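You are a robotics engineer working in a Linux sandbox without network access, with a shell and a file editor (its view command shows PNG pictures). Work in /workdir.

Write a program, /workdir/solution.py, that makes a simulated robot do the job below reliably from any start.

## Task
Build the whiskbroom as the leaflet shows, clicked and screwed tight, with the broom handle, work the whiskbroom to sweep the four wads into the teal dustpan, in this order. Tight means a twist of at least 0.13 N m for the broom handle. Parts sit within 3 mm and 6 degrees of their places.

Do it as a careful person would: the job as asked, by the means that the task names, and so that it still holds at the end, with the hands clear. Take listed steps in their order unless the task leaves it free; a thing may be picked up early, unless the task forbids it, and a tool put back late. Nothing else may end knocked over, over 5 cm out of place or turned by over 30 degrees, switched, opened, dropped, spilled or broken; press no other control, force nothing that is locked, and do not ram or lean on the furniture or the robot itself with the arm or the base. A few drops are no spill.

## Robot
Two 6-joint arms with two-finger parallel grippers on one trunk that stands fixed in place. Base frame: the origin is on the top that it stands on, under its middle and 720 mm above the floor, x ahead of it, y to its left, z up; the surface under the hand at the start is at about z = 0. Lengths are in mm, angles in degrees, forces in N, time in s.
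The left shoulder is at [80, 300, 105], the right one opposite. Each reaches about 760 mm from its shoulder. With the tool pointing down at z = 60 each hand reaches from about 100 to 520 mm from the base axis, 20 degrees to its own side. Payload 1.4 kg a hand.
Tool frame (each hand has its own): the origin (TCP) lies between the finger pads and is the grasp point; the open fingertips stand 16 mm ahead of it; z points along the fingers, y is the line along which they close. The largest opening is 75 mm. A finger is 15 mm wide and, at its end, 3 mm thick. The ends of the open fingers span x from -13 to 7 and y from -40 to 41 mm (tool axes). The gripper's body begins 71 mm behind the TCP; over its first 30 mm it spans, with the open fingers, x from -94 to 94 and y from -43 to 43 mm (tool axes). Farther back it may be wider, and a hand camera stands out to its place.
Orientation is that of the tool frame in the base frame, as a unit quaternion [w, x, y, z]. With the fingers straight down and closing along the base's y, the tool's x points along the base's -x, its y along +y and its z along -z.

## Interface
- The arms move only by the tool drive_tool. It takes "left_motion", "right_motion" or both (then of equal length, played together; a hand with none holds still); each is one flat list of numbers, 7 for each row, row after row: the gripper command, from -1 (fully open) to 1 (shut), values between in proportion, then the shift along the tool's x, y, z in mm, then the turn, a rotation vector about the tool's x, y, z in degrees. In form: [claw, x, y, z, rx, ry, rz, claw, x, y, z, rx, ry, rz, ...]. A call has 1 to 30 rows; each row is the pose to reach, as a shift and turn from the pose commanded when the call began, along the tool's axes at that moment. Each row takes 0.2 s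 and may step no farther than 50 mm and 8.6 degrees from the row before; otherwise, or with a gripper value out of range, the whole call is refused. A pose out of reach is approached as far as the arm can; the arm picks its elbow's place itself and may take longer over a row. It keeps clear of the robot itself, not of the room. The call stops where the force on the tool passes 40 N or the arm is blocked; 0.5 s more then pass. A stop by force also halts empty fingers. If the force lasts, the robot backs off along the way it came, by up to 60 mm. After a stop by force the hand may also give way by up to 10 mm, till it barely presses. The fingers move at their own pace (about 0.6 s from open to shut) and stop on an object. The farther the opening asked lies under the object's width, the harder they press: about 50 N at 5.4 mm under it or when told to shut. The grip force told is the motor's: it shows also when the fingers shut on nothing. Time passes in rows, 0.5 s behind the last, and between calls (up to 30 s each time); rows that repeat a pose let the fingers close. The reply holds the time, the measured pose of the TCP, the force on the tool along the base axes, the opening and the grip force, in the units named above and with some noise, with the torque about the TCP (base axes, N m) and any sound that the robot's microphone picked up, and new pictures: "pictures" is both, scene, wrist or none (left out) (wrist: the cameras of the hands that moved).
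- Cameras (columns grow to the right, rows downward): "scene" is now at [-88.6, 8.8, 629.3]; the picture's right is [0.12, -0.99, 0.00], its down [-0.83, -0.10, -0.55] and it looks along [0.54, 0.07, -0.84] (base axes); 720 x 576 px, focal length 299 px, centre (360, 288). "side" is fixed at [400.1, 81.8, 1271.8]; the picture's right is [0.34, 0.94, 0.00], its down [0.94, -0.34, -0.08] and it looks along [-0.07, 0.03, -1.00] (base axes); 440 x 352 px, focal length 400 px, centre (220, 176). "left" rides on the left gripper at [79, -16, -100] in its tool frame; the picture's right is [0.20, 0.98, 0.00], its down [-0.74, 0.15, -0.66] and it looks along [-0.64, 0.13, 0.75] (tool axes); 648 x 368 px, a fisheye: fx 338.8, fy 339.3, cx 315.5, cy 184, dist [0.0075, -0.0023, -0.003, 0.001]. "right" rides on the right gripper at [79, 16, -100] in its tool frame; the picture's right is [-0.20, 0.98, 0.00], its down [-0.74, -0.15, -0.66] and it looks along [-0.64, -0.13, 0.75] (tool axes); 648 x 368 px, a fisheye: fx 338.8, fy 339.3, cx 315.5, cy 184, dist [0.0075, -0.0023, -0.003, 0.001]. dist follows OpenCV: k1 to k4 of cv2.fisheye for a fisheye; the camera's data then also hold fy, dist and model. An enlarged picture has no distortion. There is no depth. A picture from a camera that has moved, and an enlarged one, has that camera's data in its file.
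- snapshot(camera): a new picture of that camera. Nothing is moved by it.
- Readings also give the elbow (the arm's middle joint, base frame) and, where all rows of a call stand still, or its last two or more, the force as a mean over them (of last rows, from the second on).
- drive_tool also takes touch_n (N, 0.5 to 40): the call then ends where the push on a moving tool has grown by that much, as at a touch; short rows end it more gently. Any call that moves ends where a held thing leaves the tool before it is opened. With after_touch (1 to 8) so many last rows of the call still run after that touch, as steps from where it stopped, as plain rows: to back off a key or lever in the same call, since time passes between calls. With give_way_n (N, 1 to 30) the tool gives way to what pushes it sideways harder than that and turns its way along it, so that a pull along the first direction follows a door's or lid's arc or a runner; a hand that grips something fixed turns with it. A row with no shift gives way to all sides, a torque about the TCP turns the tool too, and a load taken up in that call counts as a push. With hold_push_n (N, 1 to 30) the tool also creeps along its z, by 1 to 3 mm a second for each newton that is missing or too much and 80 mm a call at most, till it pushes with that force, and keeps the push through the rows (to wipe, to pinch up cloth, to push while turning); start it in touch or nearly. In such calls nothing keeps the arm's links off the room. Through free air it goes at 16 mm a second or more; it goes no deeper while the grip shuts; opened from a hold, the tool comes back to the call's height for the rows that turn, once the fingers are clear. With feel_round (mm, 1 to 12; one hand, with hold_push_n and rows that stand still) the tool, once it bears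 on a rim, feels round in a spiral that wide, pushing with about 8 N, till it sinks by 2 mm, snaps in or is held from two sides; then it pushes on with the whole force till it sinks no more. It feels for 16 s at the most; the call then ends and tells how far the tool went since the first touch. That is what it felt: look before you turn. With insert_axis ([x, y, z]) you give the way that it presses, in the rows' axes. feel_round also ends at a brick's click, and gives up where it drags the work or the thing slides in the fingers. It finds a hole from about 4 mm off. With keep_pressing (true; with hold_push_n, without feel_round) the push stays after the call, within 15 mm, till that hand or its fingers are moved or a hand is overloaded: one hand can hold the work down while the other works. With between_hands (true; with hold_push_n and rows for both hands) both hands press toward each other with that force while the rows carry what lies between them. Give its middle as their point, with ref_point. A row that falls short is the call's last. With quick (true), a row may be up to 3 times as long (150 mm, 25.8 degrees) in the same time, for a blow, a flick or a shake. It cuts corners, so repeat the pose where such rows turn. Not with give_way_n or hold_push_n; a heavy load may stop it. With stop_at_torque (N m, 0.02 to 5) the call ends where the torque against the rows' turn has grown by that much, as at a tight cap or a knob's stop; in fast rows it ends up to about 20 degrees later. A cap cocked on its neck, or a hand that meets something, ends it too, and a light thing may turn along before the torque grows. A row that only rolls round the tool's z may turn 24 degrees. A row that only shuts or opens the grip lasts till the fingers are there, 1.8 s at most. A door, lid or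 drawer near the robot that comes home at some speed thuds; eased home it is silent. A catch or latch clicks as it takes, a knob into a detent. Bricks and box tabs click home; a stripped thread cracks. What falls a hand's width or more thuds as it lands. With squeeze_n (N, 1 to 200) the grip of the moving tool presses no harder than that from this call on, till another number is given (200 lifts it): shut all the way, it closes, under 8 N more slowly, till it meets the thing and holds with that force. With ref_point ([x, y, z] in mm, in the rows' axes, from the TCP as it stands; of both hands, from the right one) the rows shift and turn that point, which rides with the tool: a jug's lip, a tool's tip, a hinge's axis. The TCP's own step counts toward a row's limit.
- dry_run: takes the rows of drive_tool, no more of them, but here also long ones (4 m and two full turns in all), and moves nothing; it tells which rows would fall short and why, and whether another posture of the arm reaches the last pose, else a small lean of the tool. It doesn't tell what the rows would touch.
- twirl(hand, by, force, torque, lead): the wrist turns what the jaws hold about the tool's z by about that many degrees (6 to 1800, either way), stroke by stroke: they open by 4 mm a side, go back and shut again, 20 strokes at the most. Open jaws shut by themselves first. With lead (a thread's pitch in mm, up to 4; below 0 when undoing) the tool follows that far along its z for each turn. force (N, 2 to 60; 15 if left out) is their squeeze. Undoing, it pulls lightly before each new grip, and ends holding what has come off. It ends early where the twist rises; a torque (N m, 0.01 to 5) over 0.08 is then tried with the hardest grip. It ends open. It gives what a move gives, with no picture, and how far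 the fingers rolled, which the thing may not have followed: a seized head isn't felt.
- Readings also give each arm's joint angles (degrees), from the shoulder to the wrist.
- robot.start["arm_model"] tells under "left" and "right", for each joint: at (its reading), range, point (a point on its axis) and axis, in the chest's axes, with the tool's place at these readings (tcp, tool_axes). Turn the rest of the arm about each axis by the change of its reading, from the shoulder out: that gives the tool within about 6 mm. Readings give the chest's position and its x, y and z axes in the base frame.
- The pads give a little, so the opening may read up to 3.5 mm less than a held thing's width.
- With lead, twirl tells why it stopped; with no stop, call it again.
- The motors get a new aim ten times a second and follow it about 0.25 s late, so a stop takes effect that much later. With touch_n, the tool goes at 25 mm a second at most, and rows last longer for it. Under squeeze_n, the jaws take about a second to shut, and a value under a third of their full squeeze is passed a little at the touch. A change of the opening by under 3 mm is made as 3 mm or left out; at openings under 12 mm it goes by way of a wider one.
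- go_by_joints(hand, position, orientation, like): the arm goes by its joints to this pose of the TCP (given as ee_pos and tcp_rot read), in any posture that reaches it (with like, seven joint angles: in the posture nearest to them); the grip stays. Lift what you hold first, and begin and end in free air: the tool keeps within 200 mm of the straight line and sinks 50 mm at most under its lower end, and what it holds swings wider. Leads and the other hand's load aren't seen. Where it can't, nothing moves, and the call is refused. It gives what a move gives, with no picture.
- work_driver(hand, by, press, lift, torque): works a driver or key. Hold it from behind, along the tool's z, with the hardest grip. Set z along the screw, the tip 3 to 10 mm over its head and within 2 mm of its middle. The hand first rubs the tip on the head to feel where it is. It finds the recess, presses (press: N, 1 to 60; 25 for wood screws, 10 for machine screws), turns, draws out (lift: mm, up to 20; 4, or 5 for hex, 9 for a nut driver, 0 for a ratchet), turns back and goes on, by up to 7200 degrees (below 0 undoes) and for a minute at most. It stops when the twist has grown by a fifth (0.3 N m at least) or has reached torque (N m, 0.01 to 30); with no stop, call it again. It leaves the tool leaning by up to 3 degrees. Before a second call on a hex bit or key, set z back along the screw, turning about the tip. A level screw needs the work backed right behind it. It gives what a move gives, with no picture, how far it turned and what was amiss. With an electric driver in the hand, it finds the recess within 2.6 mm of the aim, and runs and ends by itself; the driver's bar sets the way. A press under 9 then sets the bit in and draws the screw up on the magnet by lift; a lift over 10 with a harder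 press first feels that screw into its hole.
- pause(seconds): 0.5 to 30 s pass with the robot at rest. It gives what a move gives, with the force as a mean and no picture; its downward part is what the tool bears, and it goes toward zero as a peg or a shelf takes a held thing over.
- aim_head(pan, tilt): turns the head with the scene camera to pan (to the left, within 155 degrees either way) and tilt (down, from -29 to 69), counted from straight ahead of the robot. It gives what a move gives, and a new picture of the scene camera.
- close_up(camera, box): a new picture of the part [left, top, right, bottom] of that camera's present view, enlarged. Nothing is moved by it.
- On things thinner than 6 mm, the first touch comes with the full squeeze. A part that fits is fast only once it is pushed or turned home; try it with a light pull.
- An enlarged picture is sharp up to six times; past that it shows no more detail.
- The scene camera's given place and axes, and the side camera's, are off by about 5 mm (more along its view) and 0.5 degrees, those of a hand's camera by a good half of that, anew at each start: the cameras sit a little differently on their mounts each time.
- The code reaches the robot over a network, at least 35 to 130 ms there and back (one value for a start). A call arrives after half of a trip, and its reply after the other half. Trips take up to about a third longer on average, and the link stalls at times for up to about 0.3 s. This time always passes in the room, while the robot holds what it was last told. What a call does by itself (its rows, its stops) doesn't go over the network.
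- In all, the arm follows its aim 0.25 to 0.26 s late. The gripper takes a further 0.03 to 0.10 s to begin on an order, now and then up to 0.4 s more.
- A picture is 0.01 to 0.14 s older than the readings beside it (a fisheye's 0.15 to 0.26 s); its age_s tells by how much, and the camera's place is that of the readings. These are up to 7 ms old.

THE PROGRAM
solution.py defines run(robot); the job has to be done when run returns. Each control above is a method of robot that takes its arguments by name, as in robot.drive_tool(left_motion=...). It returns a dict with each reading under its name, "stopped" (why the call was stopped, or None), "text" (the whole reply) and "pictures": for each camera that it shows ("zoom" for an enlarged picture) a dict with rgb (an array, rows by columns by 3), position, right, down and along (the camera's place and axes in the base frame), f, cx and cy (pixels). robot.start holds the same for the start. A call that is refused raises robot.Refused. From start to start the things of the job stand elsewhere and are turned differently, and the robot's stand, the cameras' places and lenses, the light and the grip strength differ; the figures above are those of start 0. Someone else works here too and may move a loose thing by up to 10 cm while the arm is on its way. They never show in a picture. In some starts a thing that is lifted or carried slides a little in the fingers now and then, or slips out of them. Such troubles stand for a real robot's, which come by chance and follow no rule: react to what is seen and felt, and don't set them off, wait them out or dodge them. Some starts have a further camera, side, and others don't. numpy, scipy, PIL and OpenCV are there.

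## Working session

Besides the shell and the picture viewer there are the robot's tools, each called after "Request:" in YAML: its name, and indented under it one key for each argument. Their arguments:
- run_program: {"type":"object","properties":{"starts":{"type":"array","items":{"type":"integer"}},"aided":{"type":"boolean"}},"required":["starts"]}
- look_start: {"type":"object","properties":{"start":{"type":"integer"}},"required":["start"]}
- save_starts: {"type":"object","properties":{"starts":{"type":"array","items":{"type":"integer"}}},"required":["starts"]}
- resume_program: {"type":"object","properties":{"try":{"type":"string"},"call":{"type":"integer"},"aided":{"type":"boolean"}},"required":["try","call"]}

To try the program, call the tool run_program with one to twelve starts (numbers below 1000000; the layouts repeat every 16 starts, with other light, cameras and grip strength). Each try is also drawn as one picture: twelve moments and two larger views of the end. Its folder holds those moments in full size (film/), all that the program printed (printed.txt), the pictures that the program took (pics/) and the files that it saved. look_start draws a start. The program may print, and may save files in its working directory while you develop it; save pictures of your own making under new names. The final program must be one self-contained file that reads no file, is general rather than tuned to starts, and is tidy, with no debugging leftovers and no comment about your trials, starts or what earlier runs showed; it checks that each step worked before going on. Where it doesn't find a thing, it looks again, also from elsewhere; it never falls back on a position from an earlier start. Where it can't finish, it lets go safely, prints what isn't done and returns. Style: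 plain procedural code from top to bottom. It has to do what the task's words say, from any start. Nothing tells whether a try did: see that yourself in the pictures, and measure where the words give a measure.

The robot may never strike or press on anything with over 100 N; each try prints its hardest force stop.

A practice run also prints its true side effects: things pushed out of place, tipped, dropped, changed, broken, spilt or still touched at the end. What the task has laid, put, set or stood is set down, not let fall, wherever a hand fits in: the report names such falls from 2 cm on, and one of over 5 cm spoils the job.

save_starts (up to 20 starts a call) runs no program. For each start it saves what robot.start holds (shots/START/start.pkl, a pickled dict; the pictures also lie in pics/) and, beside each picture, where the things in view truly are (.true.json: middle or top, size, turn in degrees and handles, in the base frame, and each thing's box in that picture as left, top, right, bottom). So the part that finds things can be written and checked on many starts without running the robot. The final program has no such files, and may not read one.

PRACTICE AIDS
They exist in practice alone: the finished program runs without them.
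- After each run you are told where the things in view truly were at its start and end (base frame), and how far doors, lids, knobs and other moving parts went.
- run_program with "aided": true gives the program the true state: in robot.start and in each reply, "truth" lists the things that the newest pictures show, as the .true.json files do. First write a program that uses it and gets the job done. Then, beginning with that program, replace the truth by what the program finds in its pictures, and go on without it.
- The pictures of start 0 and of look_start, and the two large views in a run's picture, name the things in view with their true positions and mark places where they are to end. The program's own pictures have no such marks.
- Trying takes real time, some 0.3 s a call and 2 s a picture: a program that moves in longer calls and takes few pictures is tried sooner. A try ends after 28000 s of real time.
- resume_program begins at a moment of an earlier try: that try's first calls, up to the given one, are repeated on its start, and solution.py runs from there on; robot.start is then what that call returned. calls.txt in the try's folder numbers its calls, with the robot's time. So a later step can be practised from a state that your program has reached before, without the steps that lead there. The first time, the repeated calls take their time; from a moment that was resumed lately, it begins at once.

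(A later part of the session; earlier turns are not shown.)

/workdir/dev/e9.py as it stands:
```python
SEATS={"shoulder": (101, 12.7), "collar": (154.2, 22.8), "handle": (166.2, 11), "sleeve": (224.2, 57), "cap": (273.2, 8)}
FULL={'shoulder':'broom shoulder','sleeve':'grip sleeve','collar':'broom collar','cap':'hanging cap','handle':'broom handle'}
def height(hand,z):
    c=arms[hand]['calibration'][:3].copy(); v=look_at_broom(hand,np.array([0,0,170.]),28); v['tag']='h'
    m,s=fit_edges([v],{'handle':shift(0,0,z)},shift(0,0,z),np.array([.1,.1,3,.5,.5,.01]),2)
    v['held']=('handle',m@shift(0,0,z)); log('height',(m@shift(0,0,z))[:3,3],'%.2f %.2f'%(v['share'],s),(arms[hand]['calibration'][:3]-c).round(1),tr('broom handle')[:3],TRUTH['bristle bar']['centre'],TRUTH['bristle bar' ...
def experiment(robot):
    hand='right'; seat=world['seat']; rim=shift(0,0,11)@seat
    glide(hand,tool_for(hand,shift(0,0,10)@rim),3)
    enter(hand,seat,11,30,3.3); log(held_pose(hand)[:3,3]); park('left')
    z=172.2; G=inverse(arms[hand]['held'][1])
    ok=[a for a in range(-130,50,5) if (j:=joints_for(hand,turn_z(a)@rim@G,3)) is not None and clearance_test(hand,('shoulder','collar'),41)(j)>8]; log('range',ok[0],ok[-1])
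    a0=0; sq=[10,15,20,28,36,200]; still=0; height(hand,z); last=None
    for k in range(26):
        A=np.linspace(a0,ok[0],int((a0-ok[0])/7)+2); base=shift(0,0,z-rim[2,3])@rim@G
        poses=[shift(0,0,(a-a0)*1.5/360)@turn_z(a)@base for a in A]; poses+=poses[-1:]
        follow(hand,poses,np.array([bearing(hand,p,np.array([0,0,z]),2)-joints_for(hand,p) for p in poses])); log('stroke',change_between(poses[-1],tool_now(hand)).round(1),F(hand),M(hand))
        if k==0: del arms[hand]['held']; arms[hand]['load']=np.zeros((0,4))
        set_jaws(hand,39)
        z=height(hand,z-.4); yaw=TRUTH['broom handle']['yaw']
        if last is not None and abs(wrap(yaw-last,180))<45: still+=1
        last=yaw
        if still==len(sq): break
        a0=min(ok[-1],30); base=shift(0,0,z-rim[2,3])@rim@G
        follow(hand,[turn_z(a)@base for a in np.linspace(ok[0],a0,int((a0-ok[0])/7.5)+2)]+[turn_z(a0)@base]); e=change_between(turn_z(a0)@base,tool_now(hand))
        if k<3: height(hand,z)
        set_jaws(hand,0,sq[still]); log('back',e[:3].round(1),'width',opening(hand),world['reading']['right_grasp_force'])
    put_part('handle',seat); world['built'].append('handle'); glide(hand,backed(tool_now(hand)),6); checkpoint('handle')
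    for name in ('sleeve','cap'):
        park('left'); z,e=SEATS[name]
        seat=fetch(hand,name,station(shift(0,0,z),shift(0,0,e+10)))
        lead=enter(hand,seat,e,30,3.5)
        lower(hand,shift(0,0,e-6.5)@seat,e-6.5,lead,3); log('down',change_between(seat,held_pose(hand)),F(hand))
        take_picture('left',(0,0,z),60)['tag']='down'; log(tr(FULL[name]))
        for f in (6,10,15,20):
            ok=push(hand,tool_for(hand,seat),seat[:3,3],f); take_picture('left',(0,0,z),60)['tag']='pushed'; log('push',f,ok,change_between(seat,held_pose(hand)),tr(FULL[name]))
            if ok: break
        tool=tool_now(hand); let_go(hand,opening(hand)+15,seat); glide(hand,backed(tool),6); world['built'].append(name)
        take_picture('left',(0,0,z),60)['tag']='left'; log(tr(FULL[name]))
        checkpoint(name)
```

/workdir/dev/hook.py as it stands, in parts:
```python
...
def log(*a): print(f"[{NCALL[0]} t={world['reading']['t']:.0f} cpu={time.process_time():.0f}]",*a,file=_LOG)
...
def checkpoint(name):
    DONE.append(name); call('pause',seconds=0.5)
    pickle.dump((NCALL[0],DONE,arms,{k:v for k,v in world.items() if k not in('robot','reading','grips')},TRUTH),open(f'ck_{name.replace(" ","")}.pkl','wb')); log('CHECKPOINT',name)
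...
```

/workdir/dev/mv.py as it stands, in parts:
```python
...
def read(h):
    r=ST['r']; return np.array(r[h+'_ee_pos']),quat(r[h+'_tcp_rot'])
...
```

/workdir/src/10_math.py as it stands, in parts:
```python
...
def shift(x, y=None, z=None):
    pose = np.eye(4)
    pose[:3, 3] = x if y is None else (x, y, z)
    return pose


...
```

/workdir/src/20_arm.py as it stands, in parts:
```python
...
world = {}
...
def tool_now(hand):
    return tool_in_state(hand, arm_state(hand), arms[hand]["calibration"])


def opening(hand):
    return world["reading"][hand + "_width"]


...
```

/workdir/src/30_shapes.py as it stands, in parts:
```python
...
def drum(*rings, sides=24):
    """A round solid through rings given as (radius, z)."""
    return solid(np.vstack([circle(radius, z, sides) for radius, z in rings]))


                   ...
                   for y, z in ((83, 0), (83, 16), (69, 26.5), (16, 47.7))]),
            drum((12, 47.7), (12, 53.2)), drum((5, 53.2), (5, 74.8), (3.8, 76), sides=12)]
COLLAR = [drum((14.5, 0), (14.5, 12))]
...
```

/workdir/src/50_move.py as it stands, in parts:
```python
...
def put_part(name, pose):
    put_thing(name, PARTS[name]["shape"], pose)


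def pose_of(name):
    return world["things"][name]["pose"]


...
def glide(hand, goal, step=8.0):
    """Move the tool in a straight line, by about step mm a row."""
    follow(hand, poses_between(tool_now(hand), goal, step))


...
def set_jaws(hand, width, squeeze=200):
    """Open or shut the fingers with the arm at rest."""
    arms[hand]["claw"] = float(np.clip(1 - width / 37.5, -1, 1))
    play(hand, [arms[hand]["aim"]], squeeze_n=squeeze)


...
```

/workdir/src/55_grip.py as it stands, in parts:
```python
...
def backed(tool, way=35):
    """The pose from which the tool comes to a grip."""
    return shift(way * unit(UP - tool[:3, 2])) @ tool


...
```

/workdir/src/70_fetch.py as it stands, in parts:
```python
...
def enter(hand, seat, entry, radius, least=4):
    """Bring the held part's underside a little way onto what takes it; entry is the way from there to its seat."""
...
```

```bash
cd /workdir; ./lg 024 150 160| grep -v "CHECK\|TEXT" | sed 's/ t=[0-9]*//'
```

```text
[376] check_hold [-0.9 0.3 0.4 -0. 0.3 0. ] at [-0.1 -0.9 188.1] share 0.96 [0.8, 0.59]
[379] settle 2 [-0.4 -0.3 0.1] [-0.1 0.1 -0.3]
[381] check_hold [-0.1 -0.2 0. -0. -0. -0. ] at [-0.6 -0.3 179.7] share 0.90 [0.82, 0.59]
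[382] [-0.99 0.15 171.84]
[383] range -100 10
[384] height [0.02 -0.01 171.12] 0.52 0.98 [1. -1. -0.4] (([-0., 0., 230.]), 'yaw', 60.0) [392.0, 37.0, 95.0] -89.0
[385] stroke [0.3 -0.3 -0.8 -0.3 0.5 0.5] [-2.2 -7.2 -5.5] [0.06 -0.15 0.1 ]
[387] height [-0.04 -0.11 171.02] 0.44 0.81 [-0.5 0.8 0.1] (([-0., 0., 229.]), 'yaw', -40.0) [392.0, 37.0, 95.0] -89.0
[389] height [0.01 -0.01 170.74] 0.49 0.82 [-0.2 -0.2 0.2] (([0., 0., 229.]), 'yaw', -40.0) [392.0, 36.0, 95.0] -89.0
[390] back [1.9 -0.2 1.6] width 19.8 11.9
[391] stroke [-0.2 -0.5 -1.1 -0.1 0.5 0.7] [-2.7 -6.3 -0.3] [-0.02 0.02 0.11]
[393] height [-0.04 -0.13 170.56] 0.42 0.89 [0.1 0.4 0.2] (([-0., 0., 229.]), 'yaw', 213.0) [392.0, 37.0, 95.0] -89.0
[395] height [0.05 -0.01 170.29] 0.52 0.89 [0.6 0.3 0.3] (([0., 0., 229.]), 'yaw', 213.0) [392.0, 36.0, 95.0] -89.0
[396] back [1.6 0.1 1.9] width 20.2 11.3
[397] stroke [0.4 -0. -0. 0.1 0.3 0.9] [-2.7 -5.7 -0.8] [-0.11 -0.02 0.05]
[399] height [-0.03 -0.12 171.41] 0.50 0.84 [0. -0.9 0.4] (([-0., 0., 229.]), 'yaw', 104.0) [392.0, 37.0, 95.0] -89.0
[401] height [0.08 -0. 169.79] 0.47 0.82 [-0.4 0. -0.7] (([0., 0., 229.]), 'yaw', 104.0) [392.0, 36.0, 95.0] -89.0
[402] back [1.2 -0.1 1.8] width 20.2 11.1
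[403] stroke [-0.7 -0.2 -2.4 -0.1 1. 0.7] [-2.7 -7.2 -1.7] [0.06 -0.03 0.04]
[405] height [-0.03 -0.14 171.16] 0.47 0.91 [0.1 0.1 -0.3] (([-0., 0., 228.]), 'yaw', -3.0) [392.0, 37.0, 95.0] -89.0
[407] back [1.8 -0.1 1.7] width 19.8 9.7
[408] stroke [-1.3 -0. -3.1 -0.1 1.1 0.7] [-2.8 -8.5 -5.1] [0.06 -0.07 0.06]
[410] height [-0.02 -0.06 170.74] 0.51 0.96 [0.8 0.1 0.4] (([-0., 0., 228.]), 'yaw', 247.0) [392.0, 37.0, 95.0] -89.0
[412] back [1.9 0.1 1.8] width 20.2 11.5
[413] stroke [0.7 -0.2 -1. -0.3 0.6 0.8] [-2.4 -6.5 0. ] [0.05 -0.03 0.05]
[415] height [-0.01 -0.06 170.22] 0.50 0.93 [0.4 -0.3 0.2] (([-0., 0., 227.]), 'yaw', 139.0) [392.0, 37.0, 95.0] -89.0
[417] back [2.3 0.6 2. ] width 19.8 9.7
[418] stroke [-0.4 -0.1 -1.6 -0.1 1. 0.5] [-2.4 -6.9 -0.1] [0.11 0. 0.07]
[420] height [-0.01 -0.07 169.71] 0.44 0.93 [-0.5 0.1 -0.7] (([-0., 0., 227.]), 'yaw', 34.0) [392.0, 37.0, 95.0] -89.0
[422] back [2.6 0.1 2.1] width 20.2 10.6
[423] stroke [0.4 -0.6 -2.6 -0.3 0.8 0.8] [2. 2.9 4.7] [-0.11 0.11 0.09]
[425] height [-0.01 -0.07 169.34] 0.52 0.92 [0.4 -0. 0.9] (([-0., 0., 226.]), 'yaw', -75.0) [392.0, 37.0, 95.0] -89.0
[427] back [2.4 0.8 1.8] width 20.2 10.6
[428] stroke [-0.7 -0.5 -1.9 -0.1 0.7 0.7] [-2.3 -7.4 -0.8] [0.06 -0.01 0.12]
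[430] height [-0.01 -0.07 168.95] 0.46 0.97 [0. 0. 0.3] (([-0., 0., 226.]), 'yaw', 179.0) [392.0, 37.0, 95.0] -89.0
[432] back [1.8 0.6 1.4] width 19.8 10.2
[433] stroke [0.5 -0.3 -0.3 -0.1 0.5 0.7] [-3. -5.2 0. ] [-0.05 -0.02 0.07]
[435] height [-0.03 -0.12 168.46] 0.45 0.91 [-0.5 -0. -1.2] (([-0., 0., 225.]), 'yaw', 69.0) [392.0, 37.0, 95.0] -89.0
[437] back [2.6 0.3 2. ] width 20.2 12.8
[438] stroke [1.4 -0.2 0.7 -0.5 0. 0.6] [-0.9 -4.7 -0.2] [-0.07 0.04 0.07]
[440] height [-0.03 -0.11 167.99] 0.47 0.93 [0.2 -0.1 1. ] (([-0., 0., 225.]), 'yaw', -40.0) [392.0, 37.0, 95.0] -89.0
[442] back [2.5 0.5 2. ] width 19.8 11.9
[443] stroke [-1. -0.6 -0.9 -0.2 1. 1. ] [-1.9 -6.9 1.3] [-0.01 0.03 0.16]
[445] height [-0.03 -0.12 167.64] 0.42 0.91 [-0.1 0. -0.9] (([-0., 0., 225.]), 'yaw', 226.0) [392.0, 37.0, 95.0] -89.0
[447] back [1.2 -0.1 1.3] width 20.2 13.1
[448] stroke [-0.3 -1.8 -0.7 -0.6 0.8 0.7] [-2. -7. -2.5] [0.09 0.04 0.13]
[450] height [-0.02 -0.11 167.64] 0.44 0.93 [-0.2 -0.4 0.7] (([-0., 0., 225.]), 'yaw', 226.0) [392.0, 37.0, 95.0] -89.0
[452] back [2.3 0.9 2.3] width 20.2 11.3
[453] stroke [-0.1 -1.2 -0.3 -0.4 0.8 0.8] [-2.6 -7.2 -3.1] [0.11 0.03 0.13]
[455] height [-0.03 -0.11 167.66] 0.41 0.95 [-0.2 0.1 -0.1] (([-0., 0., 225.]), 'yaw', 226.0) [392.0, 37.0, 95.0] -89.0
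[457] back [2. 0.3 2.4] width 19.8 18.6
[458] stroke [-0. -0.3 0. -0.5 0.5 1.2] [-2.5 -6.6 -3. ] [0.1 -0.02 0.27]
[460] height [-0.03 -0.11 167.62] 0.42 0.86 [0.1 0.6 0.1] (([-0., 0., 225.]), 'yaw', 223.0) [392.0, 37.0, 95.0] -89.0
[462] back [1.7 0.3 1.8] width 19.8 25.1
[463] stroke [0.8 -0.2 1.3 -0.7 0.3 1.3] [-3.1 -7.1 -2.1] [0.07 0. 0.33]
[465] height [-0.03 -0.12 167.64] 0.43 0.87 [-0.3 -0.2 0.4] (([-0., 0., 225.]), 'yaw', 219.0) [392.0, 37.0, 95.0] -89.0
[467] back [1.9 0.5 2. ] width 19.8 34.1
[468] stroke [2.1 -2.4 2.6 -0.7 -0.3 1. ] [-1.7 -5.8 -1.2] [-0.07 -0.07 0.18]
[470] height [-0.03 -0.12 167.66] 0.42 0.95 [-0.3 -0.4 -0.1] (([-0., 0., 225.]), 'yaw', 217.0) [392.0, 37.0, 95.0] -89.0
[472] back [2. 0.7 1.7] width 19.5 52.1
[473] stroke [0.7 -0.5 1. -0.8 0.1 1.5] [-1.2 -6.3 0.4] [0.03 -0.11 0.39]
[475] height [-0.02 -0.11 167.65] 0.43 0.93 [0.3 0.1 0.3] (([-0., 0., 225.]), 'yaw', 202.0) [392.0, 37.0, 95.0] -89.0
[475] Traceback (most recent call last):
 File "solution.py", line 1740, in run
 try: experiment(robot)
 ~~~~~~~~~~^^^^^^^
 File "solution.py", line 1796, in experiment
 put_part('handle',seat); world['built'].append('handle'); glide(hand,backed(tool_now(hand)),6); checkpoint('handle')
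 ~~~~~^^^^^^^^^^^^^^^^^^^^^^^^^^^^^^^
 File "solution.py", line 1159, in glide
 follow(hand, poses_between(tool_now(hand), goal, step))
 ~~~~~~^^^^^^^^^^^^^^^^^^^^^^^^^^^^^^^^^^^^^^^^^^^^^^^^^
 File "solution.py", line 1152, in follow
 joints = np.([read_joints(hand)] + joints_along(hand, poses))
 ~~~~~~~~~~~~^^^^^^^^^^^^^
 File "solution.py", line 1140, in joints_along
 raise Trouble(f"the {hand} arm does not reach that far")
<run_path>.Trouble: the right arm does not reach that far
```

```bash
cd /workdir; python3 - <<'E'
def sub(f,a,b):
    s=open(f).read(); assert a in s,(f,a); open(f,'w').write(s.replace(a,b,1))
sub('src/30_shapes.py','drum((12, 47.7), (12, 53.2)), drum((5, 53.2),','drum((12, 47.7), (12, 54)), drum((5, 54),')
sub('dev/e9.py','''"collar": (154.2, 22.8), "handle": (166.2, 11), "sleeve": (224.2, 57), "cap": (273.2, 8)}''','''"collar": (155, 22), "handle": (167, 10), "sleeve": (225, 57), "cap": (274, 8)}''')
sub('dev/e9.py',"hand='right'; seat=world['seat']; rim=shift(0,0,11)@seat","hand='right'; seat=shift(0,0,.8)@world['seat']; rim=shift(0,0,10)@seat; put_part('collar',shift(0,0,155)); put_part('shoulder',pose_of('shoulder'))")
sub('dev/e9.py',"enter(hand,seat,11,30,3.3)","enter(hand,seat,10,30,3.3)")
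sub('dev/e9.py',"sq=[10,15,20,28,36,200]","sq=[40,40,40,200,200,200,200]")
sub('dev/e9.py',"        if k<3: height(hand,z)\n","")
sub('dev/e9.py',"        if still==len(sq): break\n","")
sub('dev/e9.py',"        set_jaws(hand,0,sq[still]); log('back',e[:3].round(1),'width',opening(hand),world['reading']['right_grasp_force'])","        if still==len(sq): break\n        set_jaws(hand,0,sq[still])")
sub('dev/e9.py',"glide(hand,backed(tool_now(hand)),6); checkpoint('handle')","glide(hand,tool_now(hand)@shift(0,0,-35),6); checkpoint('handle')")
sub('dev/e9.py',"glide(hand,backed(tool),6); world","glide(hand,tool@shift(0,0,-35),6); world")
E
./mk e9 020 entered
```

```text
resume at call 371
```

Request:
resume_program:
  try: "020_start1"
  call: 371
  aided: true

```text
start 1: the program ran to its end; ended at 990 s after 201 calls; force stops 0; side effects: none; picture: runs/025_start1/film.png
truly, at the start (base frame, mm): bristle bar middle [392.0, 36.0, 95.0], turned -89.0 degrees; broom collar middle [246.0, -154.0, 15.0], turned -104.0 degrees; grip sleeve middle [458.0, -228.0, 24.0], turned -178.0 degrees; bristle tuft middle [348.0, 311.0, 58.0], turned -89.0 degrees; bristle tuft middle [349.0, 251.0, 58.0], turned -89.0 degrees; bristle tuft middle [350.0, 191.0, 58.0], turned -89.0 degrees; bristle tuft middle [238.0, 309.0, 58.0], turned -89.0 degrees; bristle tuft middle [239.0, 249.0, 58.0], turned -89.0 degrees; bristle tuft middle [240.0, 189.0, 58.0], turned -89.0 degrees; broom shoulder middle [381.0, -177.0, 47.0], turned -89.0 degrees; broom handle middle [300.0, -155.0, 67.0], turned -89.0 degrees; hanging cap middle [253.0, -307.0, 13.0], turned -16.0 degrees; teal dustpan middle [514.0, 498.0, 32.0], turned -180.0 degrees; orange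 tissue wad middle [340.0, 446.0, 13.0], turned 157.0 degrees; red tissue wad middle [263.0, 437.0, 13.0], turned 15.0 degrees; small yellow t-shirt middle [606.0, 229.0, 32.0], its own corners (two of the hem, then the upper outer ends) [[527.0, 225.0, 1.0], [599.0, 233.0, 1.0], [655.0, 131.0, 1.0], [551.0, 306.0, 1.0]], the middle of its top edge [690.0, 206.0, 5.0], 21% lying open
truly, at the end (base frame, mm): bristle bar middle [393.0, 37.0, 95.0], turned -89.0 degrees; broom collar middle [393.0, 38.0, 161.0], turned -65.0 degrees; grip sleeve middle [393.0, 38.0, 251.0], turned -166.0 degrees; bristle tuft middle [393.0, 24.0, 65.0], turned -89.0 degrees; bristle tuft middle [393.0, -1.0, 65.0], turned -89.0 degrees; bristle tuft middle [394.0, -27.0, 65.0], turned -89.0 degrees; bristle tuft middle [392.0, 101.0, 65.0], turned -89.0 degrees; bristle tuft middle [392.0, 75.0, 65.0], turned -89.0 degrees; bristle tuft middle [393.0, 50.0, 65.0], turned -89.0 degrees; broom shoulder middle [393.0, 37.0, 139.0], turned -89.0 degrees; broom handle middle [393.0, 37.0, 225.0], turned 112.0 degrees; hanging cap middle [393.0, 37.0, 288.0], turned 94.0 degrees; teal dustpan middle [514.0, 498.0, 32.0], turned -180.0 degrees; grey project board middle [302.0, 35.0, 49.0], turned -89.0 degrees; whiskbroom leaflet middle [598.0, -145.0, 133.0], turned -88.0 degrees; small yellow t-shirt middle [606.0, 229.0, 32.0], its own corners (two of the hem, then the upper outer ends) [[527.0, 225.0, 1.0], [599.0, 233.0, 1.0], [655.0, 131.0, 1.0], [551.0, 306.0, 1.0]], the middle of its top edge [690.0, 206.0, 5.0], 21% lying open
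```

```bash
cd /workdir; ./lg 025 150 160| grep -v "CHECK\|TEXT" | sed 's/ t=[0-9]*//; s/stroke \[[^]]*\] \[[^]]*\]/M/; s/height \[[^ ]* [^ ]* /z /; s/\[39[0-9].0, 3[0-9].0, 95.0\] -89.0//' | paste -sd' ' | sed 's/\(\[[0-9]*\] [^z]\)/\n\1/g'
```

```text
[376] check_hold [-1. -0. 0.5 0.2 0.2 -0. ] at [-0.7 -0.7 188.7] share 0.91 [0.77, 0.66] 
[381] settle 4 [-0.1 0.3 1.4] [0.1 0.1 0.3] 
[383] check_hold [-0. 0.3 -0.1 -0.1 -0.1 -0.1] at [-0.6 0.3 180.7] share 0.92 [0.72, 0.77] 
[384] [-0.22 -0.05 172.61] 
[385] range -100 10 [386] z 171.98] 0.60 0.92 [0.6 -0.7 -0.5] (([-0., 0., 230.]), 'yaw', 60.0)  
[387] M [0.01 -0.09 0.07] [389] z 172.17] 0.55 0.89 [-0.1 0.5 0.7] (([-0., 0., 229.]), 'yaw', -39.0)  
[392] M [-0.15 -0.1 0.04] [394] z 172.25] 0.60 0.91 [-0.2 0.4 0.2] (([-0., 0., 229.]), 'yaw', 212.0)  
[397] M [-0.1 0.14 0.07] [399] z 171.93] 0.56 0.80 [0.3 -0.6 -0. ] (([-0., 0., 228.]), 'yaw', 102.0)  
[402] M [-0.02 -0.15 0.06] [404] z 170.58] 0.47 0.80 [-0. -0.2 -0.4] (([-0., 0., 228.]), 'yaw', -7.0)  
[407] M [-0.19 -0.04 0.06] [409] z 170.86] 0.52 0.79 [0.4 0.6 0.5] (([-0., 0., 228.]), 'yaw', 244.0)  
[412] M [-0.2 -0.05 0.06] [414] z 170.2 ] 0.48 0.46 [-0.2 -0.5 -0.2] (([-0., 0., 227.]), 'yaw', 135.0)  
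[417] M [-0.16 -0.02 0.09] [419] z 169.8 ] 0.52 0.59 [0.4 -0.8 0.2] (([-0., 0., 227.]), 'yaw', 27.0)  
[422] M [0.04 -0.12 0.09] [424] z 169.48] 0.48 0.79 [0.3 0.4 -0.4] (([-0., 0., 226.]), 'yaw', -82.0)  
[427] M [-0.15 -0.02 0.07] [429] z 169.17] 0.47 0.73 [0.3 -0.2 0.4] (([-0., 0., 226.]), 'yaw', 169.0)  
[432] M [-0.14 -0.05 0.11] [434] z 168.85] 0.44 0.79 [0.1 -0.2 0.1] (([-0., 0., 225.]), 'yaw', 61.0)  
[437] M [-0.03 -0.01 0.07] [439] z 168.39] 0.47 0.86 [0.2 -0.2 0.1] (([-0., 0., 225.]), 'yaw', -50.0)  
[442] M [0.02 -0.01 0.41] [444] z 168.03] 0.45 0.75 [-0.6 0. -0.1] (([-0., 0., 225.]), 'yaw', 219.0)  
[447] M [0.03 -0.09 0.36] [449] z 168.04] 0.50 0.78 [0.1 0.1 -0.1] (([-0., 0., 225.]), 'yaw', 216.0)  
[452] M [-0.12 0. 0.3 ] [454] z 168.03] 0.49 0.87 [0.2 0.1 0.1] (([-0., 0., 225.]), 'yaw', 215.0)  
[457] M [-0.01 -0.04 0.27] [459] z 168.03] 0.44 0.88 [-0.3 -0. -0.2] (([-0., 0., 225.]), 'yaw', 214.0)  
[462] M [0.06 -0.05 0.38] [464] z 168.02] 0.50 0.77 [0. -0.2 0.1] (([-0., 0., 225.]), 'yaw', 203.0)  
[467] M [-0.01 -0.13 0.46] [469] z 168.07] 0.48 0.71 [-0.2 0.2 -0.3] (([-0., 0., 225.]), 'yaw', 202.0)  
[472] M [-0.04 -0.03 0.38] [474] z 168.02] 0.47 0.78 [0.1 -0.2 0.4] (([-0., 0., 225.]), 'yaw', 202.0)  
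[477] M [0.04 -0.08 0.54] [479] z 168.02] 0.46 0.83 [-0.6 0.8 -0.4] (([-0., 0., 225.]), 'yaw', 201.0)  
[490] best_pose sleeve (([61.3, -265.7, -0.1]), 'tilt', 0, 'yaw', 128, (0.78)) 
[490] plan_move right sleeve ('h38 l48 lo', (25.5), ([0., 0., 225.]), True) 
[497] settle 2 [-0.1 0.6 -0.7] [0.2 0.1 -0.1] 
[498] take right sleeve [0.0, 23.7] 
[507] check_hold [0.5 0.3 0.5 1.4 -1.3 -0. ] at [2.2 1.6 295.4] share 0.75 [0.95, 0.92] 
[512] settle 4 [-0.4 0. -0.3] [-0.3 0.2 0.1] 
[514] check_hold [-0. -0.1 0.1 0.3 -0.3 -0. ] at [0.1 -0.7 284.4] share 0.83 [0.96, 0.96] 
[516] down [0.61 2.1 3.33 0.25 -0.31 0.3 ] [4.1 2.8 3.9] 
[517] (([1., -0., 251.]), 'yaw', -77.0, 'tilt', 1, 'bar', [392.0, 37.0, 95.0], 0) 
[519] push 6 False [0.74 1.76 2.14 0.26 -0.4 0.05] (([1., -0., 251.]), 'yaw', -77.0, 'tilt', 1, 'bar', [392.0, 37.0, 95.0], 0) 
[521] push 10 False [1.17 1.61 2.06 0.47 -0.38 0.11] (([1., -0., 251.]), 'yaw', -77.0, 'tilt', 1, 'bar', [392.0, 37.0, 95.0], 0) 
[523] push 15 False [1.61 0.83 2.08 0.45 -0.37 0.02] (([0., 0., 251.]), 'yaw', -77.0, 'tilt', 1, 'bar', [393.0, 37.0, 95.0], 0) 
[525] push 20 False [1.35 1.02 2.18 0.55 -0.32 0.07] (([0., 0., 251.]), 'yaw', -77.0, 'tilt', 1, 'bar', [393.0, 37.0, 95.0], 0) 
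[528] (([0., 0., 251.]), 'yaw', -77.0, 'tilt', 0, 'bar', [393.0, 37.0, 95.0], 0) 
[539] best_pose cap (([-145.6, -341.1, 0.9]), 'tilt', 0, 'yaw', -110, (0.71)) 
[539] plan_move right cap ('h-60 l45 lo', np.int64(25), ([0., 0., 274.]), True) 
[546] settle 2 [-0.1 0.3 -0.9] [0.4 0.2 -0. ] 
[547] take right cap [0.0, 23.7] 
[556] check_hold [-0.2 -0.6 0.3 -2.1 2.1 0.1] at [4.4 -1.7 293.9] share 0.88 [0.61, 0.54] 
[559] settle 2 [0.1 -0.2 -0.3] [0.1 -0.1 -0.2] 
[561] check_hold [-0.1 0. -0. 0.1 0.1 0.1] at [0.6 0.1 284.8] share 0.66 [0.61, 0.48] 
[563] down [1.48 0.84 3.52 0.86 -0.7 0.08] [-3.4 -3.8 -4.2] 
[564] (([0., 0., 292.]), 'yaw', 183.0, 'tilt', 5, 'bar', [393.0, 37.0, 95.0], 0) 
[566] push 6 False [-0.04 1.21 2.99 0.41 -0.27 0.1 ] (([0., 0., 290.]), 'yaw', 183.0, 'tilt', 4, 'bar', [393.0, 37.0, 95.0], 0) 
[567] HEARD snap 
[568] push 10 True [-0.04 0.33 1. 0.25 -0.09 0.1 ] (([-1., -1., 289.]), 'yaw', 183.0, 'tilt', 3, 'bar', [393.0, 37.0, 95.0], 0) 
[571] (([0., 0., 288.]), 'yaw', 183.0, 'tilt', 0, 'bar', [393.0, 37.0, 95.0], 0)
```

```bash
cd /workdir && ls . src dev runs && wc -l src/*.py dev/hook.py dev/e7.py dev/e9.py && cat mk
```

```text
.:
dev
lg
mk
pics
runs
shots
solution.py
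src
start0
v

dev:
base.py
design.py
draw.py
e1.py
e2.py
e3.py
e4.py
e5.py
e6.py
e7.py
e8.py
e9.py
exp1.py
fake.py
fit.py
hook.py
kin.py
lib.py
mv.py
ov.py
ov2.py
poses0.pkl
poses1.pkl
poses2.pkl
ready.py
sv.py
t1.py
t10.py
t11.py
t12.py
t13.py
t14.py
t15.py
t16.py
t17.py
t2.py
t20.py
t21.py
t22.py
t23.py
t24.py
t25.py
t26.py
t27.py
t3.py
t30.py
t31.py
t32.py
t33.py
t34.py
t4.py
t5.py
t6.py
t7.py
t8.py
t9.py
viz.py

runs:
002_start0
004_start3
005_start1
006_start23
006_start7
007_start0
007_start10
007_start11
007_start3
007_start4
007_start6
007_start8
007_start9
008_start4
008_start8
008_start9
009_start1
009_start10
009_start3
010_start1
011_start1
012_start1
013_start1
014_start1
014_start8
015_start0
015_start1
015_start2
015_start3
015_start4
015_start5
015_start6
015_start7
016_start1
017_start1
018_start1
019_start1
020_start1
021_start1
022_start1
023_start1
024_start1
025_start1

src:
10_math.py
20_arm.py
30_shapes.py
40_see.py
45_parts.py
50_move.py
55_grip.py
60_start.py
70_fetch.py
  121 src/10_math.py
  184 src/20_arm.py
  149 src/30_shapes.py
  243 src/40_see.py
  258 src/45_parts.py
  313 src/50_move.py
  151 src/55_grip.py
   97 src/60_start.py
  185 src/70_fetch.py
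   67 dev/hook.py
   46 dev/e7.py
   39 dev/e9.py
 1853 total
#!/usr/bin/env python3
import sys,glob,base64,zlib,pickle
src=''.join(open(f).read() for f in sorted(glob.glob('/workdir/src/*.py')))
res=''
if len(sys.argv)>2:
    raw=open(glob.glob(f'/workdir/runs/{sys.argv[2]}*/ck_{sys.argv[3]}.pkl')[0],'rb').read(); res=base64.b64encode(zlib.compress(raw)).decode(); print('resume at call',pickle.loads(raw)[0])
src+=open('/workdir/dev/hook.py').read()+open(f'/workdir/dev/{sys.argv[1]}.py').read()+f'\nRESUME={res!r}\n'
open('/workdir/solution.py','w').write(src)
exec(src.replace("open('log.txt','w',buffering=1)",'None'))
```

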